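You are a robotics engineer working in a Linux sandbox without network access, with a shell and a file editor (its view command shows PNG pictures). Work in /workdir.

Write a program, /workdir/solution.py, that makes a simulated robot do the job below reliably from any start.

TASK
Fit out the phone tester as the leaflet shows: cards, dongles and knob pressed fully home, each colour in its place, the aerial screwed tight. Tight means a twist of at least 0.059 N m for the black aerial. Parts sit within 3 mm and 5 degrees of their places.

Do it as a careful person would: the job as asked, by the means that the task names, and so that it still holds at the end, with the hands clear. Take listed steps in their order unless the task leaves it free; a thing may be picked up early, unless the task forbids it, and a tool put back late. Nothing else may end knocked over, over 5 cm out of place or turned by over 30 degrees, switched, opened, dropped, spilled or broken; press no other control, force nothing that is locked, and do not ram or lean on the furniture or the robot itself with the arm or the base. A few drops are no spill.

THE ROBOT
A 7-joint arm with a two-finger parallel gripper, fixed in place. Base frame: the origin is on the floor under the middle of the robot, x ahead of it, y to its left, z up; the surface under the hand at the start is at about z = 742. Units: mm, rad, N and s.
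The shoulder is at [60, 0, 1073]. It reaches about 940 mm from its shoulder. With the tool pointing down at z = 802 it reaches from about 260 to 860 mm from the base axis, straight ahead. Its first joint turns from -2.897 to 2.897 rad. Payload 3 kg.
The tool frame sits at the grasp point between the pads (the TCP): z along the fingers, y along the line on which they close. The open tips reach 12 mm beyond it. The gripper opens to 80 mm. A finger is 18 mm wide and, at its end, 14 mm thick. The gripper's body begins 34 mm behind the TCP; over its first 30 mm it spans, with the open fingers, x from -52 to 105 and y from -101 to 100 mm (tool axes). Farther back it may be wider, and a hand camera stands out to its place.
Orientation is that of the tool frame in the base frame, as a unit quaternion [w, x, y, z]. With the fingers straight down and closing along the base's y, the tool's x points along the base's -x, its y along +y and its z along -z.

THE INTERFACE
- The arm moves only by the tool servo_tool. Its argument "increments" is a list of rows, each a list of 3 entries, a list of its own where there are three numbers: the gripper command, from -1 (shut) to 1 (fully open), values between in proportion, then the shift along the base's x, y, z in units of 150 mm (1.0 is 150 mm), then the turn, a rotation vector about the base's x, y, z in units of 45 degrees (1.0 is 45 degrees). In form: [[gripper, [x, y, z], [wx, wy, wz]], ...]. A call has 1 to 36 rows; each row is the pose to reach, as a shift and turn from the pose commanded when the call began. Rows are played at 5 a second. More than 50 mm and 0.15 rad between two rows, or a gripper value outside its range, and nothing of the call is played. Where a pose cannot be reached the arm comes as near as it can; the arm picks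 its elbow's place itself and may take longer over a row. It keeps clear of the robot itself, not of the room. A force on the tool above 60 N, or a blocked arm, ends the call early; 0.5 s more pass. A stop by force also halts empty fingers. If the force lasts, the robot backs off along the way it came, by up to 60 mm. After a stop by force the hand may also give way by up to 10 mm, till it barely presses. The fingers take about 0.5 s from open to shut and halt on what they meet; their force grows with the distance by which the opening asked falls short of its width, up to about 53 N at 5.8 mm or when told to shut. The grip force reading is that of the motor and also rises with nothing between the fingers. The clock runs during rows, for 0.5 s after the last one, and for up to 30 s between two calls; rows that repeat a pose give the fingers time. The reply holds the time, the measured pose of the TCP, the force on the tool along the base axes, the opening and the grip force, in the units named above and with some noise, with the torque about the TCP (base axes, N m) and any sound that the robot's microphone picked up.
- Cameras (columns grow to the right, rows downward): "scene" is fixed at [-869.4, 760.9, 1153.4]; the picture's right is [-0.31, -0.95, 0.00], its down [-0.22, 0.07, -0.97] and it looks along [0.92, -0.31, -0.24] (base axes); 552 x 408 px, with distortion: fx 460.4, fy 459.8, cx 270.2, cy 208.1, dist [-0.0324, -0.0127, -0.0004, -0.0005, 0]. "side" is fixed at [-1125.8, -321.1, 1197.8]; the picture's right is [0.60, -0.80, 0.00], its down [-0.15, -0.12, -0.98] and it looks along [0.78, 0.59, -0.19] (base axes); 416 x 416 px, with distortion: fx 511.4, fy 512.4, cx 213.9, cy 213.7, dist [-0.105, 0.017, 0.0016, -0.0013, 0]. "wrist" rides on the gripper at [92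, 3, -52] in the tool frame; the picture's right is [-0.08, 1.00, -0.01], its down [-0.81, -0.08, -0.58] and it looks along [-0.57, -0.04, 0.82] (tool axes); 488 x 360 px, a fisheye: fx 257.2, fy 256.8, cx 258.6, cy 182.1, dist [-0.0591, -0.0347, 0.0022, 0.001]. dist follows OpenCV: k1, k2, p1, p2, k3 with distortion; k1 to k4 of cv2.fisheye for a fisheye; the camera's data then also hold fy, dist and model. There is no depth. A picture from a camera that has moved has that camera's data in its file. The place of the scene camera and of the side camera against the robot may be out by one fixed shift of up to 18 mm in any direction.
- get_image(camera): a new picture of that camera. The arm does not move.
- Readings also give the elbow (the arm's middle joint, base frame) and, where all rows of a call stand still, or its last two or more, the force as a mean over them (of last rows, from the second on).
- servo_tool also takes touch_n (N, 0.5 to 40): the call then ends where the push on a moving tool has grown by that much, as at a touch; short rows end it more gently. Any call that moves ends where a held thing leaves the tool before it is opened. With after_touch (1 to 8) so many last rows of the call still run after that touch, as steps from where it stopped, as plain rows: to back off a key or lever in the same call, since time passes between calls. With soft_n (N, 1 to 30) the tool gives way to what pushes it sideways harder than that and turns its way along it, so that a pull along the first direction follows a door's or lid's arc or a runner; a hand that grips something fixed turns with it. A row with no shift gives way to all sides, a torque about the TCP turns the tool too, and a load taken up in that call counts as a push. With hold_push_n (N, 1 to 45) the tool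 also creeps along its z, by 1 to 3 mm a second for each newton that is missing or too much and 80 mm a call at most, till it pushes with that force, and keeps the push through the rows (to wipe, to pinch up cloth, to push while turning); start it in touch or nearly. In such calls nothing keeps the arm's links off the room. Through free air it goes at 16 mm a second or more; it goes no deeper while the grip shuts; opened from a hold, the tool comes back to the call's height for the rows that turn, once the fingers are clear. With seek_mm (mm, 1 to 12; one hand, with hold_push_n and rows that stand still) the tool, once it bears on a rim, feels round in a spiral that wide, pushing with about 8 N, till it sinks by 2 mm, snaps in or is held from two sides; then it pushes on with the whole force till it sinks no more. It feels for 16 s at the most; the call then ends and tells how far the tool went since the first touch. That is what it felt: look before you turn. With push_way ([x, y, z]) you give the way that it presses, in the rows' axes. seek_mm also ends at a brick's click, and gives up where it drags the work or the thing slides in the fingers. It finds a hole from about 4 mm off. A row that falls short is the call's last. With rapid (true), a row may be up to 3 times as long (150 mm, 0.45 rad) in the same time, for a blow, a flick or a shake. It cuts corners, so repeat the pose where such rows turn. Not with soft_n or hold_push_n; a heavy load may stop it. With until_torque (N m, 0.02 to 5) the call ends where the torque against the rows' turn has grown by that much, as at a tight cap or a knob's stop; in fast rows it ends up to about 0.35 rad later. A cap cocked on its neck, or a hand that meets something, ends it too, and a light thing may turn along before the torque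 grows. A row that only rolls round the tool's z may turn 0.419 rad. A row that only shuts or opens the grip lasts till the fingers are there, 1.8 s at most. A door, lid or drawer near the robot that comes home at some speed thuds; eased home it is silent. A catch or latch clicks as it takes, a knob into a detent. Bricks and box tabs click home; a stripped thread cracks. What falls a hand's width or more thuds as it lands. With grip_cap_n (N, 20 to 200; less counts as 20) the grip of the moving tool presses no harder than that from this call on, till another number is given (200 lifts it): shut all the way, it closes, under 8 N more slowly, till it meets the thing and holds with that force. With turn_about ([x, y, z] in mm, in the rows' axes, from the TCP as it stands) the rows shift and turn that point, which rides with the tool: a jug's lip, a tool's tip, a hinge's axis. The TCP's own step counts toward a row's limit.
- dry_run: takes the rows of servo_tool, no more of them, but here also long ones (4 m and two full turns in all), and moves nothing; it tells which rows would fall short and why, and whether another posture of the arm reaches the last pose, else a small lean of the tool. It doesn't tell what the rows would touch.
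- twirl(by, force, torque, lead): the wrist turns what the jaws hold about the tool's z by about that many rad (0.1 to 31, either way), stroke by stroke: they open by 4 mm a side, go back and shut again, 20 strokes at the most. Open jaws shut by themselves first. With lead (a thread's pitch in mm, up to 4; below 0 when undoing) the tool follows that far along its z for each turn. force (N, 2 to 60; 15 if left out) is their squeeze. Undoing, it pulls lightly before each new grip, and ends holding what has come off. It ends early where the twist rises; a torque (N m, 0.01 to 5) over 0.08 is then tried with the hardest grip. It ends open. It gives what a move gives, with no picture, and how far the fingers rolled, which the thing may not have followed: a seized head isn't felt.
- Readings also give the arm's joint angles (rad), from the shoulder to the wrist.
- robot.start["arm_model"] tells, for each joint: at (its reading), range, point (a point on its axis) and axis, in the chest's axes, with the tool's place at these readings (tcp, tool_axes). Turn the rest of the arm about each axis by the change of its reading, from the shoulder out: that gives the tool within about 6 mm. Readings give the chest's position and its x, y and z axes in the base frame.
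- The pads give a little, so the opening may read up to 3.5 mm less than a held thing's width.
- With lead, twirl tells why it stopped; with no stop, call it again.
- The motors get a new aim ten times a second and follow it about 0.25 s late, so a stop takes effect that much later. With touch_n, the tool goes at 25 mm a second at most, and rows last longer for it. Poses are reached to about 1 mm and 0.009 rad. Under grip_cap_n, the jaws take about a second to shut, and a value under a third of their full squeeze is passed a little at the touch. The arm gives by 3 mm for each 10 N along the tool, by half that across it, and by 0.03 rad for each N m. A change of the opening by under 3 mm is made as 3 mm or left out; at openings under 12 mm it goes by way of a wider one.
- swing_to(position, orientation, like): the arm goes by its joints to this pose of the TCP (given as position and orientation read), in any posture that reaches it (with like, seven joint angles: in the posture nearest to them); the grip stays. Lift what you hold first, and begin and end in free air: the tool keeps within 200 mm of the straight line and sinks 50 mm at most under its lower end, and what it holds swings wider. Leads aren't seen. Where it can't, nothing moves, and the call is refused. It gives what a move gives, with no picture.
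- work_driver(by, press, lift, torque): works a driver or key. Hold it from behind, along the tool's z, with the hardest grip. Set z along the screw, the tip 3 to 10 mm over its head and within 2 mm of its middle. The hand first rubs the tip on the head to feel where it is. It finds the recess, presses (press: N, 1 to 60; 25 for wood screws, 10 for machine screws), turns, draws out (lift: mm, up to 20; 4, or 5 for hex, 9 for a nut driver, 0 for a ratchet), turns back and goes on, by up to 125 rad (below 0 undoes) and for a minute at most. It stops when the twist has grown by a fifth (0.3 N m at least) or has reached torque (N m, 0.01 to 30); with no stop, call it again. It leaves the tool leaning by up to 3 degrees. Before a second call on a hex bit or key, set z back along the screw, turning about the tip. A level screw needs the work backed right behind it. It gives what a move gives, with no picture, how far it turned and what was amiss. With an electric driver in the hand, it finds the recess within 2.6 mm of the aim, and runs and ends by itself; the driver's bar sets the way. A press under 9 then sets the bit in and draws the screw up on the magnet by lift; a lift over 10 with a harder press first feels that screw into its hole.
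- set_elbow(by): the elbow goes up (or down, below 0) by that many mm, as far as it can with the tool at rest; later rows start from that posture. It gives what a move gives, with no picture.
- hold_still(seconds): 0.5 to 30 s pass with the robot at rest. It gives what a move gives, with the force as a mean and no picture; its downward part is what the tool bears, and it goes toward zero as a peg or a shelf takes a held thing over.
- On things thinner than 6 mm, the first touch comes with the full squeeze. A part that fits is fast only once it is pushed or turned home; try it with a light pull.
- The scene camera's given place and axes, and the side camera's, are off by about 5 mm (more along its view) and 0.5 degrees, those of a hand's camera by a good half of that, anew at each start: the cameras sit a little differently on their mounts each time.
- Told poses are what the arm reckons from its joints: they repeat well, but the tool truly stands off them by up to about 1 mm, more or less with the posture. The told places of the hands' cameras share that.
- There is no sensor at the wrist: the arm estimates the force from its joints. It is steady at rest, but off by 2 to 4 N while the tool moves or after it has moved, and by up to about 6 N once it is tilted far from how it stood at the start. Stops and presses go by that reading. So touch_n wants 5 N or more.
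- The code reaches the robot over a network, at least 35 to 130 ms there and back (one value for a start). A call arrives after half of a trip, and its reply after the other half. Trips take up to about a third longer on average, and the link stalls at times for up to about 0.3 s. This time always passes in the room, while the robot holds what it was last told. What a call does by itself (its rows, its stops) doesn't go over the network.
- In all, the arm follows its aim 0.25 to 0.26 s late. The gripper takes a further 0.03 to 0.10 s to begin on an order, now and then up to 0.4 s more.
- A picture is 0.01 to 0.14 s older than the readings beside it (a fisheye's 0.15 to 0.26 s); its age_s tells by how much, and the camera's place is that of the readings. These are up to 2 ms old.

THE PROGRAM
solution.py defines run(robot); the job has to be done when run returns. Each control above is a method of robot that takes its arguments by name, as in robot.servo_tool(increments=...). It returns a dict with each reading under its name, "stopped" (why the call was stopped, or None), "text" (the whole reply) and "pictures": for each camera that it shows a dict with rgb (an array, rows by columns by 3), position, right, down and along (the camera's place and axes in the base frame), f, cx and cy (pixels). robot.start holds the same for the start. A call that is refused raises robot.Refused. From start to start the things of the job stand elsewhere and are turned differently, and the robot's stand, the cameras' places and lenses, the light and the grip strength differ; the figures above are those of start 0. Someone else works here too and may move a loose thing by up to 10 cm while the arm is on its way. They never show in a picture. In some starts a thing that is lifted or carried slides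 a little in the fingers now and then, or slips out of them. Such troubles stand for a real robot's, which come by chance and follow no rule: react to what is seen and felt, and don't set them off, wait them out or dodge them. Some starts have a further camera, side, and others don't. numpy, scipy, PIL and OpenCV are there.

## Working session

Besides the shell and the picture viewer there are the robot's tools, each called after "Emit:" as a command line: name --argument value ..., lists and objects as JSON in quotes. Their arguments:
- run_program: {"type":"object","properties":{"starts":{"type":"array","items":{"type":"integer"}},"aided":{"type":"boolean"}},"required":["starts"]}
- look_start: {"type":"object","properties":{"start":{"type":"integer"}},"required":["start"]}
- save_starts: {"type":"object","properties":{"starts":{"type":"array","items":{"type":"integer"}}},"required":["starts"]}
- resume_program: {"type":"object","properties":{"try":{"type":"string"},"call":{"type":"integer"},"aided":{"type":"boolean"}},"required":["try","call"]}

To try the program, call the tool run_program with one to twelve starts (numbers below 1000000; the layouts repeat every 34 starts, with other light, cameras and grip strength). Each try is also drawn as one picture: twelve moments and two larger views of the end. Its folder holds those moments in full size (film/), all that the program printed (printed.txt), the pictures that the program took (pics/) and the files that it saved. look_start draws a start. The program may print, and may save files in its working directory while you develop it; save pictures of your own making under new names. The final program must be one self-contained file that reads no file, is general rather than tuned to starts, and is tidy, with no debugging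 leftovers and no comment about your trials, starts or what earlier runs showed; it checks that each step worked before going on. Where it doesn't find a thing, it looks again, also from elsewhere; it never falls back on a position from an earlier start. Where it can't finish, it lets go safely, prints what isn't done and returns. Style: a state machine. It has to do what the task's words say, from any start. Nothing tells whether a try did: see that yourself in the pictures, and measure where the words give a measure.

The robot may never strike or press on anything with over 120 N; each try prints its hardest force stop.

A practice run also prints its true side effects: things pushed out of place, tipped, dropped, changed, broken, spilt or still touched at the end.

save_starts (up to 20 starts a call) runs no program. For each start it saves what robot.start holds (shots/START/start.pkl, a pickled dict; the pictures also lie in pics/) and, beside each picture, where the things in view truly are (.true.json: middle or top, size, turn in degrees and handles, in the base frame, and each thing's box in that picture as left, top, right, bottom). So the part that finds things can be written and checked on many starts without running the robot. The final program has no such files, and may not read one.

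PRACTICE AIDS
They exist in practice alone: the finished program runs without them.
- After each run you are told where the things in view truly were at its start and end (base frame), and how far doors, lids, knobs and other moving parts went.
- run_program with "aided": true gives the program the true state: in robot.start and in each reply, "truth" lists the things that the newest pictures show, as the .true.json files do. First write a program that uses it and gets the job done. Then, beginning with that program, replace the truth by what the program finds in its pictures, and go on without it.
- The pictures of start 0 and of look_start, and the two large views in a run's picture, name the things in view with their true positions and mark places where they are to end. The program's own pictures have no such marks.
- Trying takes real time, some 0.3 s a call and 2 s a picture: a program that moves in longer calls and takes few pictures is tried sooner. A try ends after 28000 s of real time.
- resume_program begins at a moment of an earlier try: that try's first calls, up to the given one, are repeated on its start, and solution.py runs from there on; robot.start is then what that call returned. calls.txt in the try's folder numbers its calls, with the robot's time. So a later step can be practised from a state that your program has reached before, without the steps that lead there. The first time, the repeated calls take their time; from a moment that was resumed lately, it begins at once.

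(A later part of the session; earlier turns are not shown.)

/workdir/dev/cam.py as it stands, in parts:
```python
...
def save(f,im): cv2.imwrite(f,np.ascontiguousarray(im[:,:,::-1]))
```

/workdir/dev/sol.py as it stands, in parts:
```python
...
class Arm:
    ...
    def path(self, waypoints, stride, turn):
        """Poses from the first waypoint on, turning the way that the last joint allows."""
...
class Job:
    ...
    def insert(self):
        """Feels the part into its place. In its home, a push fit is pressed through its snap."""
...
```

```bash
cd /workdir && cat src/60_plan.py
```

```text
# ---------------------------------------------------------------------------------------------
# Choosing grasps, places and routes that keep clear of everything
# ---------------------------------------------------------------------------------------------

HOVER = 35.0
STEPS = (CARD, DONGLE, KNOB, AERIAL)
STANDING = 12 * DEG
LEANS = sorted(itertools.product(np.arange(-45, 31, 15) * DEG, np.arange(-14, 15, 14) * DEG), key=length)
DRAG_COSTS = {CARD: -70, DONGLE: 15, KNOB: 200, AERIAL: 200}    # round parts roll from under a finger
SPARE_SPOTS = [(x, y, 0) for y in (-120, -165) for x in (-45, 105, -110, 30)]


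@dataclass(frozen=True, eq=False)
class Place:
    pose: Pose       # of a part that sits there
    turns: int       # in so many equal turns it may sit there
    depth: float     # by so much it sinks in
    steady: bool = True


class Status(Enum):
    WAITING = auto()
    HELD = auto()
    LOST = auto()
    FITTED = auto()


@dataclass(eq=False)
class Part:
    kind: Kind
    name: str
    paints: list
    home: Place
    pose: Pose       # where it was last known to be
    status: Status = Status.WAITING
    misgrips: list = field(default_factory=list)   # its poses in the tool at failed picks and at strokes
    strokes: list = field(default_factory=list)    # (its pose, the stroke) for those that it has had

    def contrasted(self, view):
        """The view in which to look for the outline of its kind."""
        return view.sorted_against(self.paints[0]) if self.kind is KNOB else view

    def sits_in(self, place):
        offset = self.pose.origin - place.pose.origin
        return length(offset[:2]) < 3 and offset[2] < place.depth + 1 and self.pose.tilt < 10 * DEG


class Scene:
    """What is known of the things on the bench."""

    def __init__(self):
        self.tester, self.fixtures, self.parts = None, [], []
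        self.seats = {kind: [] for kind in STEPS}

    def bodies(self, without=None, done=()):
        """All but one part; parts of the steps that are taken as done are in their homes."""
        return self.fixtures + [
            Body(part.home.pose if part.kind in done else part.pose, part.kind.solids)
            for part in self.parts
            if part is not without and part.status in (Status.WAITING, Status.FITTED)]

    def is_loose(self, part):
        return not any(part.sits_in(place) for place in (part.home, *self.seats[part.kind]))

    def free_seats(self, part):
        others = [other for other in self.parts if other is not part and other.status is Status.WAITING]
        return [seat for seat in self.seats[part.kind] if not any(other.sits_in(seat) for other in others)]

    def standing_places(self, kind):
        spots = [Place(self.tester.child(spot), kind.turns, 0) for spot in SPARE_SPOTS]
        return spots if kind.is_round else self.seats[kind]

    def lying_places(self, kind, pose):
        """Places at the spare spots where the part leans as it does at this pose."""
        middle, lowest = pose.world(kind.middle), Body(pose, kind.solids).surface()[:, 2].min()
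        for spot, yaw in itertools.product(SPARE_SPOTS, np.arange(0, 360, 30) * DEG):
            shift = self.tester.world(spot) - (*middle[:2], lowest)
            yield Place(pose.turned(yaw * UP, middle).shifted(shift), 1, 0, steady=False)


@dataclass(frozen=True, eq=False)
class Grasp:
    kind: Kind
    held: Pose       # the part within the tool's frame
    width: float
    opening: float
    bite: float      # by so much the fingertips reach under the grasp point


@dataclass(frozen=True, eq=False)
class Stroke:
    """A move of the shut fingertips that pushes a fallen part along, or drags it by its top."""
    start: Pose
    way: np.ndarray
    distance: int
    drags: bool

    @property
    def shift(self):
        return self.distance * self.way


def way_out(tool):
    """The most upward direction in which open jaws can leave what is between them."""
    return unit(UP - tool.axes[2, 1] * tool.axes[:, 1])


def backed_off(tool, distance=HOVER):
    return tool.shifted(distance * way_out(tool))


def fingertips_at(point, axes, opening):
    """The pose of the tool over a point, with the fingertips as low as that point."""
    tool = Pose(point, axes)
    return tool.raised(point[2] - Body(tool, fingers(opening)).corners()[:, 2].min())


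def lean_of(tool):
    return np.pi - tool.tilt


def apart(one, other):
    """How much two poses differ, with 2 degrees counting as a millimetre."""
    between = one.within(other)
    return length(between.origin) + length(rotation_vector(between.axes)) / (2 * DEG)


def free_run(is_free, most):
    """The longest distance, in steps of 10 mm, up to which all is free."""
    return max(itertools.takewhile(is_free, range(0, most + 1, 10)), default=0)


def ranked(scored):
    return sorted((entry for entry in scored if entry[0] < np.inf), key=lambda entry: entry[0])


def least(scored):
    return min(scored, key=lambda entry: entry[0], default=(np.inf, None))


class Space:
    """The free room for the arm while it deals with one part."""
    PLENTY = 25.0

    def __init__(self, arm, scene, part=None, done=()):
        self.arm, self.scene, self.part = arm, scene, part
        self.bench = scene.tester.origin[2] if scene.tester else ROUGH_BENCH_HEIGHT
        self.points = np.hstack([np.empty((3, 0))]
                                + [body.surface().T for body in scene.bodies(part, done)]).copy()
        self.camera = (Box(*(arm.camera.world((0, 0, -8))[:, None] + (0, 0))),)

    def gap_to(self, body, margin=0.0):
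        corners, reach = body.corners(), self.PLENTY + margin
        low, high = corners.min(axis=0), corners.max(axis=0)
        near = ((self.points > low[:, None] - reach) & (self.points < high[:, None] + reach)).all(axis=0)
        return min(body.distance(self.points.T[near]).min(initial=reach), low[2] - self.bench) - margin

    def gap(self, tool, opening, grasp=None, slack=0.0):
        """The room round the arm, and round what it holds; negative if it cannot be there."""
        bodies = [(Body(tool, fingers(round(opening))), 0), (Body(tool, self.camera), CAMERA_RADIUS),
                  (Body(tool, HAND), 1.5)]
        if grasp:
            bodies.append((Body(tool.carrying(grasp.held), grasp.kind.solids), 0))
        gap = self.PLENTY
        for body, margin in bodies:
            gap = min(gap, self.gap_to(body, margin))
            if gap < 0:
                return gap
        posture = self.arm.posture(tool)
        return min(gap, self.gap_to(Body(posture.forearm, FOREARM))) if posture.slack > slack else -1.0

    def awkwardness(self, tool, opening):
        """Small for a roomy pose with the wrist in mid range, infinite for an impossible one."""
        if self.gap(tool, opening) < 0.2 or self.arm.posture(tool.raised(80)).slack < -0.5:
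            return np.inf
        tightness = 4 / max(self.gap(backed_off(tool, 2), opening), 0.2)
        posture = self.arm.posture(tool)
        return tightness + (posture.roll / self.arm.most_roll) ** 6 + 0.5 * max(1 - posture.slack, 0)

    def route(self, goal, grasp=None):
        """Waypoints to the goal, over whatever stands between, or None."""
        arm, start = self.arm, self.arm.pose

        def free_ways(upright):
            for level in min(start.origin[2], goal.origin[2]) + np.arange(0, 250, 12):
                first, last = (pose.raised(max(level - pose.origin[2], 0)) for pose in (start, goal))
                over = [first, arm.upright_between(first, last), last] if upright else [first, last]
                if all(self.gap(pose, arm.opening, grasp, -1) > 10
                       for pose in over + arm.path(over, 15, 0.12)):
                    yield [*over, goal]

        ways = (way for upright in (False, True) for way in itertools.islice(free_ways(upright), 0, 5, 4))
        return next(filter(arm.can_follow, ways), None)

    def grasp_at(self, tool, pose, width, clearance):
        """(awkwardness, grasp) with the tool here or, on a fallen part, as deep as it can go."""
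        opening, bite = round(width) + clearance, np.abs(way_out(tool) @ tool.axes) @ (9, 0, FINGERTIP)
        back = int(bite - 1) if pose.tilt > STANDING else 0
        while back > 0 and self.gap(backed_off(tool, back - 1), opening) > 0.3:
            back -= 1
        tool, bite = backed_off(tool, back), bite - back
        failures = sum(apart(pose.holder(held), tool) < 6 for held in self.part.misgrips)
        return (self.awkwardness(tool, opening) + max(3 - bite, 0) + 2 * failures ** 2,
                Grasp(self.part.kind, pose.within(tool), width, opening, bite))

    def grasps(self, pose):
        """(awkwardness, grasp) for the ways to take the part squarely at this pose."""
        kind, size, stands = self.part.kind, pose.scale, pose.tilt <= STANDING
        sides = 4 if not kind.is_round else 60 if stands else 2
        styles = (itertools.product([kind.grip], (0, 4.5), (12, 7)) if stands
                  else itertools.product(kind.fallen_grips, [0], [12]))
        pitches, found = np.arange(-90, 91, 5 if stands and kind.is_round else 2.5) * DEG, {}
        for style, side, pitch in itertools.product(styles, range(sides), pitches):
            height, short, clearance = style
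            heading = 2 * np.pi * side / sides + kind.is_round * bearing(pose.axes[2])
            by_edges = sides == 4 and side % 2
            tool = pose.carrying(Pose(size * height * UP, hand_axes(heading, pitch)))
            if lean_of(tool) < 55 * DEG and abs(tool.axes[2, 1]) < 0.7:
                tool = tool.child(-(kind.inset + short) * UP)
                cost, grasp = self.grasp_at(tool, pose, size * kind.widths[by_edges], clearance)
                cost += 2 * np.hypot(pitch, lean_of(tool)) + 2 * by_edges + 0.8 * short + 25 / clearance
                found.setdefault((style, pitch, side * (sides <= 4)), []).append((cost, grasp))
        return ranked(least(alike) for alike in found.values())

    def pinches(self):
        """Like grasps, but from any side and anywhere along the part, which may turn in the jaws."""
        kind, pose, found = self.part.kind, self.part.pose, []
        points = Body(pose, kind.solids).surface(2)
        for lean, share, heading in itertools.product(LEANS, np.arange(0.2, 1, 0.15), range(0, 360, 15)):
            tool = Pose(pose.world(share * kind.top * UP),
                        hand_axes(bearing(pose.axes[:, 2]) + heading * DEG, *lean))
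            beside, across, _ = tool.local(points).T
            between = np.abs(beside) < 10
            low, high = across[between].min(), across[between].max()
            skew = np.arcsin(0.99 * abs(tool.axes[:, 1] @ pose.axes[:, 2]))
            turn = skew if np.ptp(across) > high - low + 3 else 0.0
            if high - low < WIDE_OPEN - 18 and turn < 48 * DEG:
                cost, grasp = self.grasp_at(tool.child((0, (low + high) / 2, 0)), pose, high - low, 8)
                on_pads = across[between & (pose.holder(grasp.held).local(points)[:, 2] < FINGERTIP - 3)]
                if len(on_pads) and np.ptp(on_pads) > 0.85 * grasp.width:
                    found.append((cost + 4 * turn + 2 * lean_of(tool) + 3 * abs(share - 0.6), grasp))
        return ranked(found)

    def placing(self, grasp, place):
        """The awkwardness and the part's pose for the best way to set a held part in a place."""
        poses = [place.pose.child(yaw=2 * np.pi * turn / place.turns) for turn in range(place.turns)]
        return least((self.awkwardness(pose.holder(grasp.held), grasp.opening), pose) for pose in poses)

    def best_grasp(self, grasps, place):
        """The best of these grasps for bringing the part to a place, or None."""
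        best = np.inf, None
        if self.gap_to(Body(place.pose.raised(place.depth + 4), self.part.kind.solids)) > 3:
            for cost, grasp in grasps:
                if cost < best[0]:
                    best = least([best, (cost + self.placing(grasp, place)[0], grasp)])
        return best[1]

    def leg(self, grasps, places, leads_on):
        """The grasp and the first of these places to bring the part to, if it leads on."""
        for place in places:
            grasp = self.best_grasp(grasps, place)
            if grasp and leads_on(place):
                return grasp, place
        return None

    def way_home(self, pose):
        """The first leg from a pose: home, or to a place where the part can be taken anew."""
        home = self.part.home
        return self.leg(self.grasps(pose), [home, *self.scene.standing_places(self.part.kind)],
                        lambda place: place is home or self.best_grasp(self.grasps(place.pose), home))

    def later(self):
        """The space once all other parts up to this part's step are fitted."""
        return Space(self.arm, self.scene, self.part, STEPS[:STEPS.index(self.part.kind) + 1])

    def way_aside(self):
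        """A leg that stands the part on a spare spot, from which there will be a way home."""
        later = self.later()
        return self.leg(self.grasps(self.part.pose), self.scene.standing_places(self.part.kind),
                        lambda place: later.way_home(place.pose))

    def way_into_the_open(self):
        """For a part that cannot be taken squarely: a leg by a pinch, or else a stroke."""
        return self.way_by_pinch() or self.scene.is_loose(self.part) and self.sweep()

    def way_by_pinch(self):
        """A leg that lays the part on a spare spot, from which there will be a way home."""
        kind, later = self.part.kind, self.later()
        pinches, places = self.pinches(), list(self.scene.lying_places(kind, self.part.pose))

        @lru_cache(None)
        def leads_on(place, yaw=0.0):
            lying = kind.settled(place.pose, self.bench)
            return later.way_home(lying.turned(yaw * UP, lying.world(kind.middle)))

        def surely_leads_on(place):
            return all(leads_on(place, yaw * DEG) for yaw in (-12, 12))

        return self.leg(pinches[:4], places, surely_leads_on) or self.leg(pinches[:30], places, leads_on)

    def can_shift(self, shift):
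        return self.gap_to(Body(self.part.pose.shifted(shift + 2 * UP), self.part.kind.solids)) > -1.5

    def roomy_shifts(self):
        """Shifts of the fallen part after which there would be room for several pinches across it."""
        pose, ticks = self.part.pose, range(-210, 211, 14)
        corners, heading = Body(pose, self.part.kind.solids).corners(), bearing(pose.axes[:, 2])
        under = np.append(corners.mean(axis=0)[:2], corners[:, 2].min() + 2)
        opening = round(np.ptp(corners @ towards(heading + QUARTER))) + 20
        tools = [fingertips_at(under, hand_axes(heading + turn, *lean), opening)
                 for lean in LEANS for turn in (0, np.pi)]
        shifts = filter(self.can_shift, np.array(list(itertools.product(ticks, ticks, [0]))))
        roomy = [shift for shift in shifts
                 if sum(self.gap(tool.shifted(shift), opening) > 1 for tool in tools) > 3]
        return np.reshape(roomy, (-1, 3))

    def strokes(self, heading, drags):
        """The longest strokes this way, for various poses of the hand."""
        pose, way = self.part.pose, towards(heading)
        points, middle = Body(pose, self.part.kind.solids).surface(3), pose.world(self.part.kind.middle)
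        most = free_run(lambda run: self.can_shift(run * way), 160)
        turns = sorted(np.arange(0, 360, 15) * DEG, key=lambda turn: -np.cos(4 * turn))
        line = Pose.level((*middle[:2], points[:, 2].min()), heading)
        approach, starts = ((-UP, [(0, 0, 80), (10, 0, 80)]) if drags
                            else (way, [(-80, aside, rise) for rise in (1.2, 6.5) for aside in (0, 7, -7)]))
        for lean, turn, start in itertools.product(LEANS * (most > 10), turns, starts):
            tool = fingertips_at(line.world(start), hand_axes(heading + turn, *lean), 0)
            ahead = Body(tool, fingers(0)).entry(points, -approach).min()
            tool = tool.shifted(min(ahead - 4 * (not drags), 80) * approach)
            if ahead < 80 and all(apart(pose.holder(held), tool) > 6 for held in self.part.misgrips):
                distance = free_run(lambda run: self.gap(tool.shifted(run * way), 0) > 0.5, most)
                if distance > 10:
                    yield Stroke(tool, way, distance, drags)

    def sweep(self):
        """The stroke that brings the fallen part nearest to where there is room, or None."""
        roomy = self.roomy_shifts()
        strokes = [replace(stroke, distance=distance)
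                   for turn, drags in itertools.product(np.arange(0, 360, 15) * DEG, (False, True))
                   for stroke in itertools.islice(self.strokes(self.scene.tester.yaw + turn, drags), 12)
                   for distance in range(20, stroke.distance + 1, 10)]
        futile = Counter(stroke.drags for pose, stroke in self.part.strokes
                         if apart(pose, self.part.pose) < 12)
        return least((np.sort(length(roomy - stroke.shift))[:5].sum() / 5 + 0.1 * stroke.distance
                      + stroke.drags * DRAG_COSTS[self.part.kind] + 100 * futile[stroke.drags], stroke)
                     for stroke in strokes)[1]

    def over(self, point, opening):
        """The roomiest pose of the tool at a point. It leans only if it has to."""
        outward = towards(bearing(point - self.arm.shoulder))
        for lean in np.arange(0, 9, 0.5) * DEG:
            tools = [Pose(point, rotation(lean * np.cross(outward, UP)) @ hand_axes(heading))
                     for heading in self.scene.tester.yaw + np.arange(0, 360, 15) * DEG]
            cost, tool = least((self.awkwardness(tool, opening), tool) for tool in tools)
            if cost < np.inf:
                return tool
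        raise Setback("there is no room for the hand over it")
```

```bash
cd /workdir && cat src/40_finders.py
```

```text
# ---------------------------------------------------------------------------------------------
# Finding the things
# ---------------------------------------------------------------------------------------------

def spot_tester(view):
    """A rough pose of the tester, a dark board with two rows of pale sockets, or None."""
    camera = view.camera
    level = ROUGH_BENCH_HEIGHT + BOARD + 5
    middle = camera.origin + camera.axes[:, 2] * (level - camera.origin[2]) / camera.axes[2, 2]
    chart = Chart(Pose.level(middle), 510, 510, 3)
    red, seen = blurred(view.colours(chart.points)[..., 0], 0.9), view.sees(chart.points)
    case = [(rectangle(0, 0, 235, 165), 1), (rectangle(0, 0, *BOARD_SIZE), 0)]
    sockets = [(rectangle(0, 0, 176, 108), 0)] + [
        (rectangle(*box.middle[:2], *2 * box.half[:2]), 1) for box in CARD_SOCKETS + USB_SOCKETS]
    _, rough = best_of(chart.peak(chart.likeness(red, seen, case, yaw) / 2
                                  + chart.likeness(red, seen, sockets, yaw), yaw)
                       for yaw in np.arange(0, 360, 7.5) * DEG)
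    pitch = COLUMNS[1] - COLUMNS[0]
    found = best_fit(fit([view], rough.child((shift, 0, -BOARD - 5), turn), tester_outline,
                         doubt(7, 6, 5, yaw=3, size=0.05), wide=True)
                     for shift in (-pitch, 0, pitch) for turn in (0, np.pi))
    return found.pose if found.support > 0.8 else None


def find_rack(views, tester, kind, screens):
    """The fit of the dark block in which parts of this kind stand."""
    width, depth, height = 2 * kind.rack[0].half
    patches = [(rectangle(0, 0, width + 50, depth + 30), 1), (rectangle(0, 0, width, depth), 0)]
    chart = Chart(tester.child((0, 0, height - 4)), 350, 210, 3)
    seen = np.array([view.sees(chart.points, screens) for view in views])
    shades = np.array([view.colours(chart.points).min(axis=2) for view in views])
    shade = (shades * seen).sum(axis=0) / np.maximum(seen.sum(axis=0), 1)
    yaws = np.arange(-90, 90, 5) * DEG
    scores = np.array([chart.likeness(shade, seen.sum(axis=0) > 2, patches, yaw) for yaw in yaws])
    fits = []
    for cell, rough in chart.peaks(scores.max(axis=0), 5, 40):
        rough = rough.child((0, 0, 4 - height), yaws[scores.argmax(axis=0)[cell]])
        parts = [Body(rough.child((0, y, kind.rest)), kind.solids) for y in SEATS]
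        fits.append(fit(views, rough, outline_of(kind.rack, DARKER, 5), doubt(9, 4, yaw=2),
                        screens + parts, wide=True))
    return best_fit(fits)


def find_leaflet(view, tester):
    """The fit of the leaflet, which stands behind the tester, by its dark drawings."""
    patches = [(rectangle(0, 145, 440, 270), 1)] + [(corners, 0) for corners in DARK_DRAWINGS]
    bench, scored = tester.origin[2], []
    for back, yaw in itertools.product(range(60, 286, 25), np.arange(-24, 25, 8) * DEG):
        stand = replace(tester, scale=1.0).child((0, back, 0), yaw)
        chart = Chart(sheet_of(stand).child((0, 138, 0)), 420, 156, 6)
        shade, seen = view.colours(chart.points).mean(axis=2), view.sees(chart.points)
        on_bench = np.abs(chart.points[..., 2] - bench) < 16
        scored += [chart.peak(chart.likeness(shade, seen, patches, 0, size) * on_bench, 0, size)
                   for size in (0.85, 0.93, 1.01, 1.09)]
    _, rough = best_of(scored)
    stretch = (bench - view.eye[2]) / (rough.origin[2] - view.eye[2])
    rough = Pose(view.eye + stretch * (rough.origin - view.eye), rough.axes, rough.scale * stretch)
    return fit([view], rough, leaflet_outline, doubt(5, 5, 1, yaw=3, size=0.03), wide=True)


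def disc_scores(views, chart, radius, tone, screens, far_weight=1.0):
    """For each point of a chart, how well the views agree on a disc of this tone there."""
    total, weight = 0.0, 8 * (1 + far_weight)
    for view in views:
        image = blurred(view.colours(chart.points) @ np.float32(tone), 0.7)
        seen, to_eye = view.sees(chart.points, screens), (view.eye - chart.points) @ chart.pose.axes
        for way in towards(np.arange(0, 360, 22.5) * DEG):
            inner, outer = (np.round(-way[1::-1] * (radius + side) / chart.cell).astype(int)
                            for side in (-2, 2))
            step = np.roll(image, inner, (0, 1)) - np.roll(image, outer, (0, 1))
            counts = np.roll(seen, outer, (0, 1)) * np.where(to_eye @ way > 0, 1, far_weight)
            total, weight = total + counts * step / (np.abs(step) + 10), weight + counts
    return total / weight


def find_standing(views, ground, half_width, kind, screens):
    """The fit of a round part that stands on this ground: the knob is known by its top's near
    rim, the aerial as a pile of dark discs."""
    def chart(height):
        return Chart(ground.child(height * UP), half_width, half_width, 2)

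    if kind is KNOB:
        scores = disc_scores(views, chart(KNOB.top), 10.2, PALER, screens, 0.1)
    else:
        scores = np.mean([disc_scores(views, chart(height), 4.5, DARKER, screens)
                          for height in (20, 35, 50, 65)], axis=0)
    fits = [(scores[cell], fit(views, rough, kind.outline, doubt(1.5, 1.5), screens, wide=True))
            for cell, rough in chart(0).peaks(scores, 5, 15)]
    return best_of((2 * score + found.support, found) for score, found in fits)[1]


COLOUR_BINS = (36, 36, 20)


def colour_bins(rgb):
    """Sorts colours by their redness, blueness and brightness, most finely near grey."""
    red, green, blue = np.moveaxis(np.log(rgb + 20), -1, 0)
    hues = [6 * np.arcsinh(5 * (other - green)) + 18 for other in (red, blue)]
    brightness = 2.5 * (red + green + blue) - 23
    return np.ravel_multi_index(np.int32([*hues, brightness]), COLOUR_BINS, mode="clip")


def colour_odds(bins):
    """The logarithm of how common each colour is among these."""
    counts = np.bincount(bins, minlength=np.prod(COLOUR_BINS)).reshape(COLOUR_BINS)
    return np.log(gaussian_filter(counts / max(len(bins), 1), 0.6).ravel() + 2e-4)


def paint_odds(colour, surroundings):
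    """The colour odds of a paint in any shade, with some sheen, grain and light from its surroundings."""
    draws = np.random.default_rng(0)
    shade, sheen, tint = draws.uniform(size=(3, 6000, 1))
    glow = surroundings * np.mean(colour) / np.mean(surroundings)
    looks = colour + 0.8 * (2 * tint - 1) ** 3 * (glow - colour)
    grain = draws.normal(0, 1.5 + 0.01 * np.max(colour) + 0.04 * np.ptp(colour), looks.shape)
    looks = looks * (0.5 + 1.2 * shade ** 1.5) + 50 * sheen ** 4 - 6 + grain
    return colour_odds(colour_bins(np.clip(looks, 0, 255)))


class Evidence:
    """For each paint of a part, how much likelier each pixel of a view is to show that paint
    than what is known to lie behind it."""

    def __init__(self, view, ground, paints, bodies):
        rays, bins = view.rays(), colour_bins(blurred(view.rgb, 0.6))
        depths = np.array([(ground.origin[2] - view.eye[2]) / np.minimum(rays[..., 2], -0.01)]
                          + [body.entry(view.eye, rays) for body in bodies])
        free = (view.field > 0) & np.isinf(view.hand.entry(view.eye, rays, 1.5))
        behind, heights = depths.argmin(axis=0), view.eye[2] + depths.min(axis=0) * rays[..., 2]
        bare = free & (behind == behind[free].min())
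        bench = np.median(view.rgb[bare], axis=0)
        shadows = paint_odds(0.7 * bench, bench) - 1.6
        usual = np.maximum(colour_odds(bins[bare]), shadows)[bins] - (behind > 0)
        for (index, body), top in itertools.product(enumerate(bodies, 1), (False, True)):
            # The part may cover much of a face, so only colours that most strips of it have count.
            face = free & (behind == index) & ((heights > body.corners()[:, 2].max() - 1) == top)
            strips = [strip for pixels in (bins[face], bins.T[face.T])
                      for strip in np.array_split(pixels, 1 if body.solids is SHEET else 5) if len(strip)]
            if strips:
                odds = np.quantile([colour_odds(strip)[bins[face]] for strip in strips], 0.3, axis=0)
                usual[face] = np.maximum(usual[face], odds)
        images = np.float32([paint_odds(paint, bench)[bins] - usual for paint in paints]).clip(-2.5, 1.5)
        pixels_per_mm = view.focal[0] / length(view.eye - ground.origin)
        broad = blurred(np.where(free, images[0], -1), 25 * pixels_per_mm)
        self.view, self.depth = view, np.float32(depths.min(axis=0) * free)
        self.images = np.vstack(images - 1.5 * np.maximum(broad + 0.5, 0))

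    def locate(self, points):
        """The column, row and distance at which the view has these points."""
        distances = length(points - self.view.eye)[..., None]
        return np.concatenate([self.view.project(points), distances], axis=-1, dtype=np.float32)

    def at(self, spots, paints):
        """The evidence at a table of located points; none where they are hidden."""
        pixels = spots[..., :2].copy()
        seen = spots[..., 2] < sample(self.depth, pixels) + 2
        pixels[..., 1] += paints * len(self.depth)
        return np.where(seen, sample(self.images, pixels), -0.3)


class Match:
    """Finds the poses in which a part covers most of the evidence for it."""

    def __init__(self, views, ground, half_width, part, bodies):
        self.kind, self.size, self.draws = part.kind, ground.scale, np.random.default_rng(0)
        self.evidence = [Evidence(view, ground, part.paints, bodies) for view in views]
        solids = self.kind.solids
        facets = [(point - self.kind.middle, normal, paint) for paint, solid in enumerate(solids)
                  for point, normal in solid.facets(6.5)
                  if all(other is solid or other.distance(point + unit(normal)) > 0 for other in solids)]
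        self.points, self.normals, self.paints = (np.float32(column) for column in zip(*facets))
        self.normals *= 4 / length(self.normals).sum() / len(views)
        cell = 2 + half_width / 150
        floor = Chart(replace(ground, scale=1.0), half_width, half_width, cell).points
        self.cells = np.array([floor + height * UP for height in np.arange(1, 110, cell)])
        block = np.array([sum(some.at(some.locate(layer), 0) for some in self.evidence)
                          for layer in self.cells])
        self.promise = gaussian_filter(block, 3 / cell) - gaussian_filter(block, 14 / cell) / 2
        for sheet in (body for body in bodies if body.solids is SHEET):
            self.promise[sheet.pose.local(self.cells)[..., 2] < 3] = -np.inf

    def scores(self, middles, axes):
        """The evidence that the part covers at each of these poses, over its mean area."""
        ways, total = self.size * axes.transpose(0, 2, 1), 0.0
        for some in self.evidence:
            middle = some.locate(middles[:, None])
            spots = middle + self.points @ ((some.locate(middles[:, None] + ways) - middle))
            facing = np.float32(ways @ unit(some.view.eye - middles)[..., None])[..., 0] @ self.normals.T
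            total = total + (np.maximum(facing, 0) * some.at(spots, self.paints)).sum(axis=1)
        return total

    def score(self, pose):
        return self.scores(pose.world(self.kind.middle)[None], pose.axes[None])[0]

    def take_best_pose(self):
        """Breeds the best pose round the most promising spot, and rules that spot out."""
        spot, draws, count = self.cells.reshape(-1, 3)[self.promise.argmax()], self.draws, 2000
        middles = spot + draws.normal(0, 0.15 * self.kind.top, (4 * count, 3))
        turns = Rotation.from_quat(draws.normal(size=(4 * count, 4)))
        for shake, keep in zip(np.geomspace(5, 0.3, 12), np.geomspace(300, 15, 12).astype(int)):
            best = np.argsort(-self.scores(middles, turns.as_matrix()))[:keep]
            pose = Pose(middles[best[0]], turns[best[0]].as_matrix(), self.size)
            parents = draws.choice(best, count)
            flips = np.eye(12, 3)[draws.integers(12, size=count)] * np.pi
            middles = middles[parents] + draws.normal(0, shake, (count, 3))
            turns = (turns[parents] * Rotation.from_rotvec(flips)
                     * Rotation.from_rotvec(draws.normal(0, shake / 15, (count, 3))))
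        self.promise[np.minimum(length(self.cells - spot), length(self.cells - pose.origin)) < 30] = -np.inf
        return pose.child(-self.kind.middle)


def level_under(point, ground, bodies):
    """The height of the bench, or of what stands on it, under a point."""
    return max(ground.origin[2], *(point[2] - body.entry(point, -UP) for body in bodies))


def bore_score(views, knob, screens):
    """Positive if the views of the knob's underside show the dark bore, negative if they do not."""
    scores = [0.0]
    for view in views:
        if unit(knob.local(view.eye))[2] < -0.25 and view.sees(knob.origin[None], screens)[0]:
            bore, face = (view.colours(knob.world(ring(radius, 0, ANY_TONE, 12).points)).mean(axis=1)
                          for radius in (1.5, 6.5))
            scores.append(0.85 - np.percentile(bore, 25) / (np.percentile(face, 25) + 1))
    return np.mean(scores)


def fit_in_home(views, part, bodies, most_rise=2.0):
    """The fit of a part that stands in its home, or up to so much higher."""
    screens = [body for body in bodies if part.kind is not KNOB or body.solids is not TESTER_FITTINGS]
    return fit([part.contrasted(view) for view in views], part.home.pose.raised(most_rise / 2),
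               part.kind.outline, doubt(0.5, 0.5, most_rise / 4), screens, wide=True)


def fit_knob(views, middle, ground, bodies):
    """The fit of a knob that stands or lies about here."""
    def best(poses, spread):
        fits = (refit(views, pose, KNOB.whole_outline, Pose.level(middle), spread, bodies)
                for pose in poses)
        return max(fits, key=lambda found: found.support + bore_score(views, found.pose, bodies))

    turns = [(0, 0), (0, 180)] + [(yaw, 90) for yaw in range(0, 360, 20)]
    poses = [Pose(middle, hand_axes(*np.radians(turn)), ground.scale).child(-KNOB.middle) for turn in turns]
    level = level_under(middle, ground, bodies)
    found = best([KNOB.settled(pose, level) for pose in poses], doubt(2, 2, 0.3, yaw=5))
    return best([found.pose, *poses], doubt(2, 2, 2.5, 8, 8, 5)) if level > ground.origin[2] else found


def find_knob(views, ground, half_width, part, bodies, _seats):
    """The merit and the pose of the knob, which has a pale patch however it lies."""
    on_shaft = fit_in_home(views, part, bodies, part.home.depth)
    if on_shaft.support > 0.68:
        return 1.0, on_shaft.pose
    greys, heights, layers, found = [part.contrasted(view) for view in views], (17, 30, 43, 56), [], []
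    for height in heights:
        chart = Chart(ground.child(height * UP), half_width, half_width, 2)
        room = np.min([body.distance(chart.points - 6 * UP) for body in bodies if body.solids is not SHEET],
                      axis=0, initial=height - 6)
        scores = (disc_scores(views, chart, 9, SHINIER, bodies)
                  + disc_scores(greys, chart, 10, PALER, bodies, 0.1))
        layers.append(scores / 2 * (room > 6) * (room < 20))
    scores, best_layer = np.max(layers, axis=0), np.argmax(layers, axis=0)
    for cell, spot in Chart(ground, half_width, half_width, 2).peaks(scores, 3, 25):
        knob = fit_knob(views, spot.world((heights[best_layer[cell]] - 6) * UP), ground, bodies)
        support = knob.support * min(knob.visible / (25 * len(views)), 1)
        found.append((scores[cell] + support - 0.03, knob.pose))
    return best_of(found)


def find_part(views, ground, half_width, part, bodies, seats):
    """The merit and the pose of a part that sits in its home or one of these seats, or lies in
    any way within so far of a spot on the bench. Poses in which it would rest get some credit."""
    kind, match = part.kind, Match(views, ground, half_width, part, bodies)

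    def judged(pose, spread=doubt(1.2, 1.2, 1.2, 3, 3, 3), credit=0.0):
        found = refit(views, pose, kind.whole_outline, Pose.level(pose.world(kind.middle)), spread, bodies)
        sunk = np.clip(ground.origin[2] - 1 - Body(found.pose, kind.solids).corners()[:, 2].min(), 0, 3)
        support = found.support * min(found.visible / (30 * len(views)), 1)
        return support + 0.45 * match.score(found.pose) - 0.05 * sunk + credit, found.pose

    turns, leans = ((0, np.pi), (-22, 22)) if kind is CARD else ((0,), ())
    seated = [place.pose.child(yaw=turn) for place in (part.home, *seats) for turn in turns]
    cocked = [pose.turned(lean * DEG * pose.axes[:, 1], pose.origin).raised(6)
              for pose in seated[:2] for lean in leans]
    _, rough = best_of(judged(pose) for pose in [match.take_best_pose() for _ in range(3)] + cocked)
    middle = rough.world(kind.middle)
    level = level_under(middle, ground, bodies)
    alike = [rough.turned(np.pi * rough.axes @ turn, middle)
             for turn in (0 * UP, UP / 4, UP / 2, -UP / 4, *np.eye(3))]
    propped = any(body.distance(Body(rough, kind.solids).surface()).min() < 5 for body in bodies)
    found = ([judged(pose, credit=-0.1 * (not propped)) for pose in alike]
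             + [judged(kind.settled(pose, level), doubt(1.5, 1.5, 0.3, yaw=4), 0.12) for pose in alike]
             + [judged(pose, doubt(0.5, 0.5, 1.5, 1, 1), 0.17) for pose in seated])
    if best_of(found)[0] < 1:       # its colour tells little, so its edges have to lead
        lying = [Pose(middle, hand_axes(yaw * DEG, QUARTER), ground.scale).child(-kind.middle, roll)
                 for yaw in range(0, 360, 30) for roll in (0, QUARTER)]
        found += [judged(kind.settled(pose, level), doubt(8, 8, 0.3, yaw=8), 0.12) for pose in lying]
    return best_of(found)


def lattice(xs, ys, zs):
    """Points that fill a block, given by its extent along each axis."""
    ticks = [np.unique(np.linspace(np.min(span), np.max(span), 5)) for span in (xs, ys, zs)]
    return np.stack(np.meshgrid(*ticks), axis=-1).reshape(-1, 3)


def colour_at(views, points, screens=(), share=1.0):
    """The colour at these points, from the share of the samples that has the least sheen."""
    colours = np.vstack([view.colours(points)[view.sees(points, screens)] for view in views])
    if len(colours) < 5:
        raise Setback("a colour could not be seen")
    return np.median(colours[np.argsort(colours.min(axis=1))[:int(share * len(colours))]], axis=0)


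def name_colours(colours, white, palette):
    """Gives each colour its own name from the palette."""
    def features(rgb):
        logs = np.log(np.array(rgb, float) + 15)
        brightness = logs.mean(axis=1, keepdims=True)
        return np.hstack([logs - brightness, 0.5 * (brightness - brightness.mean())])

    cost = length(features(PAPER * np.array(colours) / white)[:, None]
                  - features(list(palette.values()))) ** 2
    rows, names = linear_sum_assignment(cost)
    if cost[rows, names].sum() > 0.55 * cost.mean() * len(rows):
        raise Setback("the colours could not be told apart")
    return [list(palette)[name] for name in names]


def tab_turn(views, card, height, screens=()):
    """0 if the white tab is at the +x end of this card's top, else half a turn."""
    ends = [colour_at(views, card.child(yaw=turn).world(lattice((15.5, 18.5), (-1.5, 1.5), height)),
                      screens).min() for turn in (0, np.pi)]
    return 0.0 if ends[0] > ends[1] else np.pi


def read_plan(view, leaflet):
    """From the leaflet's view from above: the paper's white, and for cards and for dongles the
    colour, spot and turn of each."""
    sheet = sheet_of(leaflet)
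    border = Edges.polygon(rectangle(0, 0, 199, 130), 0, DARKER, 8)
    drawing = fit([view], replace(sheet.child((*PLAN_MIDDLE, 0)), scale=sheet.scale * PLAN_SCALE),
                  lambda _eye: border, doubt(2, 2, 2, yaw=0.5), wide=True).sure("the view from above")
    white, plan = colour_at([view], drawing.world(lattice((-80, 80), (-88, -74), 0))), {}
    for kind, row in ((CARD, CARD_ROW), (DONGLE, DONGLE_ROW)):
        tops = [drawing.child((x, row, 0), QUARTER) for x in COLUMNS]
        patch = lattice((-0.25, 0.25), (-0.17, 0.17), 0) * (*kind.widths[::-1], 0)
        names = name_colours([colour_at([view], top.world(patch)) for top in tops], white, kind.palette)
        plan[kind] = [(name, (x, row), QUARTER + (kind is CARD and tab_turn([view], top, 0)))
                      for name, x, top in zip(names, COLUMNS, tops)]
    return white, plan


def read_rack(views, rack, kind, white):
    """For each colour's name, the pose of that part in the rack and how it looks."""
    poses = [rack.child((0, y, kind.rest)) for y in SEATS]
    patch = lattice((-0.25, 0.25), 0, (30, 47)) * (kind.widths[1], 0, 1)
    colours = [colour_at(views, pose.world(patch),
                         [Body(other, kind.solids) for other in poses if other is not pose], 0.6)
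               for pose in poses]
    if kind is CARD:
        poses = [pose.child(yaw=tab_turn(views, pose, 47)) for pose in poses]
    return dict(zip(name_colours(colours, white, kind.palette), zip(poses, colours)))
```

```bash
cd /workdir && ls runs/042_start235 runs/042_start235/pics | head -120; cat runs/042_start235/printed.txt; cat dev/audit.py; cat dev/tail.py
```

```text
runs/042_start235:
calls.txt
film
film.png
pics
printed.txt
solution.py

runs/042_start235/pics:
000_scene.json
000_scene.png
000_side.json
000_side.png
000_wrist.json
000_wrist.png
001_wrist.json
001_wrist.png
005_wrist.json
005_wrist.png
009_wrist.json
009_wrist.png
012_wrist.json
012_wrist.png
016_wrist.json
016_wrist.png
019_wrist.json
019_wrist.png
023_wrist.json
023_wrist.png
026_wrist.json
026_wrist.png
030_wrist.json
030_wrist.png
035_wrist.json
035_wrist.png
047_wrist.json
047_wrist.png
084_wrist.json
084_wrist.png
095_wrist.json
095_wrist.png
121_wrist.json
121_wrist.png
131_wrist.json
131_wrist.png
164_wrist.json
164_wrist.png
174_wrist.json
174_wrist.png
200_wrist.json
200_wrist.png
209_wrist.json
209_wrist.png
231_wrist.json
231_wrist.png
242_wrist.json
242_wrist.png
271_wrist.json
271_wrist.png
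297_wrist.json
297_wrist.png
300_wrist.json
300_wrist.png
303_wrist.json
303_wrist.png
306_wrist.json
306_wrist.png
309_wrist.json
309_wrist.png
313_wrist.json
313_wrist.png
317_wrist.json
317_wrist.png
328_wrist.json
328_wrist.png
352_wrist.json
352_wrist.png
362_wrist.json
362_wrist.png
383_wrist.json
383_wrist.png
392_wrist.json
392_wrist.png
412_wrist.json
412_wrist.png
422_wrist.json
422_wrist.png
452_wrist.json
452_wrist.png
461_wrist.json
461_wrist.png
472_wrist.json
472_wrist.png
576_wrist.json
576_wrist.png
579_wrist.json
579_wrist.png
582_wrist.json
582_wrist.png
585_wrist.json
585_wrist.png
588_wrist.json
588_wrist.png
591_wrist.json
591_wrist.png
594_wrist.json
594_wrist.png
597_wrist.json
597_wrist.png
600_wrist.json
600_wrist.png
605_wrist.json
605_wrist.png
615_wrist.json
615_wrist.png
INSERT yellow dongle: it went down beside its place
The tester is fitted out.
"""Offline audit of tail-free tries from their saved pictures: leaflet, end view, end tilts."""
from util import *
import json
from PIL import Image
CAM=None
def load(d):
    m=Mount(); out=[]
    fs=sorted(glob.glob(d+'/pics/*_wrist.json'),key=lambda f:int(os.path.basename(f).split('_')[0]))
    def pic(f): return {**json.load(open(f)),'rgb':np.array(Image.open(f[:-5]+'.png').convert('RGB'))}
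    c0=told_camera(pic(fs[0])); A=np.diag([-1.,1,-1]); cam=Pose(np.array([92.,3,-52]),A.T@c0.axes)
    return [View(p,told_camera(p).holder(cam),80,m) for p in map(pic,fs[1:])],m
leafs,ends=[],[]
for d in sorted(glob.glob('/workdir/runs/'+sys.argv[1])):
    Vs,m=load(d); k=next(i for i,V in enumerate(Vs) if spot_tester(V)); T=spot_tester(Vs[k]); use=Vs[k+1:k+8]
    for spread,wide in ((doubt(8,8,6,yaw=1.5,size=.02),True),(doubt(1,1,1),False)):
        fits=[fit([V],T,tester_outline,spread,wide=wide) for V in use]
        T=calibrate([f.traces[0] for f in fits if f.support>.7],T,m)
    L=find_leaflet(use[0],T).pose
    ch=Chart(sheet_of(L).child((0,165,0)),226,162,1.1); leafs.append(label(np.ascontiguousarray(use[0].colours(ch.points)[::-1].astype(np.uint8)),d[-3:]))
    ends.append(label(draw(Vs[-2],[],T.world((0,0,50)),102,2),d[-3:]))
    res=[]
    homes=[(K,T.child((x,row,K.home),QUARTER)) for K,row in ((CARD,CARD_ROW),(DONGLE,DONGLE_ROW)) for x in COLUMNS]+[(AERIAL,T.child((*STUD,AERIAL.home)))]
    for K,H in homes:
        sc=[Body(T,TESTER_CASE),Body(T,TESTER_FITTINGS)]+[Body(h,k_.solids) for k_,h in homes if h is not H]
        f=fit(Vs[-3:],H,K.outline,doubt(.7,.7,1.5,3,3,2*(K is not AERIAL)),sc,wide=True)
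        res.append((f.pose.tilt/DEG,length(f.pose.world(K.top/2*UP)-H.world(K.top/2*UP)),f.support))
    r=np.array(res); print(d[-3:],'tilt',r[:,0].round(0).astype(int),'max off %.1f'%r[:,1].max(),'min support %.2f'%r[:,2].min(),flush=True)
sheet('/workdir/v/audit_leaf.png',leafs,4); sheet('/workdir/v/audit_end.png',ends,4)


# ---- dev recorder (not part of the final program)
import sys, pickle, traceback, time, builtins
DROP = {}  # {'card':.2,'dongle':.3,'knob':.7,'aerial':.6}; MOST_SETBACKS = 7; MOST_STEPS = 60
np.set_printoptions(precision=1, suppress=True, linewidth=200)
LOG, REC, JOB, SAID = [], [], [], []
KEYS = ('time_s','position','orientation','ft_force','moment','width','finger_force','joint angles','elbow','chest position','chest axes','text','pictures','truth','stopped','mean force',"joints allow a turn about the tool's z of")
def log(*a): LOG.append(' '.join(str(x) for x in a))
def print(*a):
    if sys.exc_info()[0] not in (None, Setback): log(traceback.format_exc())
    log('##', *a); SAID.append(' '.join(str(x) for x in a))
def solids_name(s): return next((k for k, v in globals().items() if v is s), 'KNOB.solids')
class Spy:
    def __init__(s, robot):
        s.robot, s.start, s.Refused, s.n, s.dropped = robot, robot.start, robot.Refused, 0, set()
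        s.rng = np.random.default_rng(int(np.asarray(robot.start['pictures'].get('wrist', {}).get('rgb', 0)).sum()))
    def drop(s, kw):
        j = JOB[0]; rows = kw['increments']; s.dropped.add(j.part)
        if s.rng.uniform() >= DROP.get(j.part.kind.name, 0): return None
        k = int(len(rows) * s.rng.uniform() ** 1.5 * 0.85); g = 2 * (j.arm.opening + 12) / 80 - 1; log('## HARNESS DROP', k, len(rows))
        rows = rows[:k] + [[g, *r[1:]] for r in rows[k:k + 2]]; rows += [rows[-1]] * 2 + [[-1, *rows[-1][1:]]] * 3
        r = s.robot.servo_tool(increments=rows)
        return {**r, 'stopped': 'the held thing left the tool'}
    def __getattr__(s, name):
        def call(**kw):
            s.n += 1; j = JOB[0]; T = j.scene.tester
            r = name == 'servo_tool' and j.state is State.CARRY and j.part not in s.dropped and s.drop(kw) or getattr(s.robot, name)(**kw)
            tag = f"{s.n} {j.state.name} {j.part.name if j.part else ''} {name[:5]}"
            extra = {k: v for k, v in r.items() if k not in KEYS and not k.startswith('stopped')}
            if name == 'dry_run':
                if 'would fall short' in r: log(tag, str(extra)[:200])
                return r
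            if name == 'get_image':
                REC.append(dict(n=s.n, state=j.state.name, part=j.part.name if j.part else None, pic=r['pictures']['wrist'], width=j.arm.opening, truth=r.get('truth'),
                                held=j.grasp and vars(j.grasp.held), pose=j.part and vars(j.part.pose), home=j.part and vars(j.part.home.pose), paints=j.part and j.part.paints, visit=len(VISITS),
                                bodies=[(vars(b.pose), solids_name(b.solids)) for b in j.scene.bodies(j.part)],
                                parts=[(p.name, vars(p.pose), p.status.name) for p in j.scene.parts]))
                log(tag); return {k: v for k, v in r.items() if k != 'truth'}
            if name == 'swing_to': log('#> swing', j.part.name, r['joint angles'])
            P = tool_pose(r); where = P.origin; A = np.eye(3)
            if T: A = T.axes; where = (P.origin - T.origin) @ A
            foot = '' if not j.holding else f"foot{(P.carrying(j.grasp.held).origin - j.place.pose.origin) @ A}"
            po = j.arm.posture(P)
            log(tag, ','.join(k for k in kw if k not in ('increments', 'camera')), 't', r['time_s'], where, foot, 'F', np.array(r.get('mean force', r['ft_force'])) @ A, 'w', r['width'],
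                'q7 %.2f/%.2f el %d' % (r['joint angles'][6], po.roll - .785, po.forearm.local(r['elbow'])[1]), (r['stopped'] or '').split('; the commanded')[0], extra or '')
            return {k: v for k, v in r.items() if k != 'truth'}
        return call
VISITS = []
def true_of(part):
    for r in REC[:-4:-1]:
        for t in r['truth'] or []:
            if all(w in t['name'] for w in part.name.split()): return t
def watch(name):
    f = getattr(Job, name)
    def g(j):
        VISITS.append(name); t = time.process_time(); held = j.grasp and j.grasp.held; nxt = f(j); p, T = j.part, j.scene.tester
        if name == 'choose' and nxt is State.PICK:
            h = j.grasp.held
            log('#> plan', p.name, 'pitch', round(np.arctan2(-h.axes[0, 2], -h.axes[2, 2]) / DEG), 'w', round(j.grasp.width), 'shallow' * int(j.grasp.bite < 6), 'home' if j.place is p.home else (T.local(j.place.pose.origin), round(j.place.pose.tilt / DEG)), 'cpu', round(time.process_time() - t))
        if name == 'choose' and nxt is State.SWEEP: log('#> ' + ('drag' if j.stroke.drags else 'push') + str(j.stroke.distance), p.name, j.stroke.shift @ T.axes)
        if name == 'carry' and j.hold.held is not held: log('#> slid', p.name, j.hold.held.origin - held.origin, rotation_vector(j.hold.held.axes @ held.axes.T) / DEG)
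        if name == 'find':
            tr = true_of(p); m = p.pose.world(p.kind.top/2*UP)
            log('#> found', p.name, T.local(m), 'tilt', round(p.pose.tilt / DEG), 'true', tr and ((m - tr['centre']), tr.get('tilt')), [round(float(MERITS[-1]), 2)])
        return nxt
    setattr(Job, name, g)
MERITS = [0]
def noting(f):
    def g(*a): r = f(*a); MERITS.append(r[0]); return r
    return g
find_part, find_knob = noting(find_part), noting(find_knob)
for st in State:
    if st is not State.END: watch(st.name.lower())
def run(robot):
    job = Job(Spy(robot)); JOB.append(job); t = time.process_time(); gave = []
    try:
        job.run()
        while DROP and job.pending and len(gave) < 4:
            gave.append(job.part.name); job.scene.parts.remove(job.part); job.scene.fixtures.append(Body(job.part.pose, job.part.kind.solids)); job.state = State.CHOOSE; job.run()
    except Exception: e = traceback.format_exc(); log(e); builtins.print(job.state, job.part and job.part.name, e[-160:])
    builtins.print(len(SAID) - 1, 'setbacks;', gave or '', SAID[-1:])
    sc = job.scene; log('cpu', time.process_time() - t)
    pickle.dump(dict(start=robot.start, rec=REC, mount=job.arm.mount.error, tester=sc.tester and vars(sc.tester), leaflet=job.leaflet and vars(job.leaflet),
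                     racks={k.name: vars(b.pose) for k in (CARD, DONGLE) for b in sc.fixtures if b.solids is k.rack}, parts=[(p.kind.name, p.name, vars(p.home.pose), vars(p.pose), p.status.name, p.paints) for p in sc.parts]), open('rec.pkl', 'wb'))
    open('log.txt', 'w').write('\n'.join(LOG) + '\n')
```

```bash
cd /workdir && head -5 runs/042_start235/calls.txt; sed -n '255,345p' runs/042_start235/calls.txt | cut -c1-150; python3 - <<'E'
import sys; sys.path.insert(0,'dev')
from PIL import Image
import numpy as np
d='runs/042_start235/pics/'
ns=[242,271,297,300,306,309,313,317,328,576,579,582,594,597,600,605]
ims=[Image.open(d+f'{n:03d}_wrist.png').convert('RGB').rotate(180) for n in ns]
W,H=ims[0].size
from PIL import ImageDraw
S=Image.new('RGB',(W*4,H*4))
for i,(n,im) in enumerate(zip(ns,ims)):
    ImageDraw.Draw(im).text((5,5),str(n),fill=(255,255,0)); S.paste(im,(i%4*W,i//4*H))
S.save('v/a.png')
E
```

```text
1 0.1 s get_image
2 4.4 s dry_run
3 7.8 s servo_tool
4 7.8 s get_image
5 10.2 s dry_run
255 407.3 s servo_tool
256 408.9 s servo_tool
257 410.2 s servo_tool
258 410.3 s dry_run
259 412.7 s servo_tool
260 412.8 s get_image
261 412.9 s dry_run
262 416.7 s servo_tool
263 416.7 s get_image
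264 416.9 s dry_run
265 420.6 s servo_tool
266 420.7 s get_image
267 425.1 s dry_run
268 427.0 s servo_tool
269 427.1 s get_image
270 427.2 s dry_run
271 431.0 s servo_tool
272 431.1 s get_image
273 431.2 s dry_run
274 435.0 s servo_tool
275 435.0 s get_image
276 447.6 s servo_tool
277 447.6 s dry_run
278 449.8 s servo_tool
279 449.9 s get_image
280 451.1 s servo_tool
281 453.7 s servo_tool
282 454.8 s servo_tool
283 456.0 s servo_tool
284 457.2 s servo_tool
285 459.8 s servo_tool
286 461.1 s servo_tool
287 461.2 s dry_run
288 463.8 s servo_tool
289 463.9 s get_image
290 465.5 s servo_tool
291 466.7 s servo_tool
292 467.8 s servo_tool
293 470.6 s servo_tool
294 471.8 s servo_tool
295 473.0 s servo_tool
296 474.1 s servo_tool
297 475.3 s servo_tool
298 476.5 s servo_tool
299 477.7 s servo_tool
300 478.8 s servo_tool
301 480.0 s servo_tool
302 481.2 s servo_tool
303 482.4 s servo_tool
304 483.5 s servo_tool
305 484.7 s servo_tool
306 486.5 s servo_tool
307 487.7 s servo_tool
308 489.2 s servo_tool
309 497.7 s servo_tool
310 497.8 s dry_run
311 500.8 s servo_tool
312 500.8 s get_image
313 502.1 s servo_tool
314 504.6 s servo_tool
315 505.8 s servo_tool
316 507.0 s servo_tool
317 508.2 s servo_tool
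318 509.9 s servo_tool
319 510.0 s dry_run
320 513.8 s servo_tool
321 513.9 s get_image
322 515.5 s servo_tool
323 516.7 s servo_tool
324 517.9 s servo_tool
325 520.5 s servo_tool
326 521.7 s servo_tool
327 522.8 s servo_tool
328 524.0 s servo_tool
329 525.2 s servo_tool
330 526.4 s servo_tool
331 527.5 s servo_tool
332 528.7 s servo_tool
333 529.9 s servo_tool
334 531.0 s servo_tool
335 532.6 s servo_tool
336 533.8 s servo_tool
337 535.4 s servo_tool
338 543.5 s servo_tool
339 543.6 s dry_run
340 547.4 s servo_tool
341 547.5 s get_image
342 548.5 s servo_tool
343 551.1 s servo_tool
344 552.2 s servo_tool
345 553.4 s servo_tool
```

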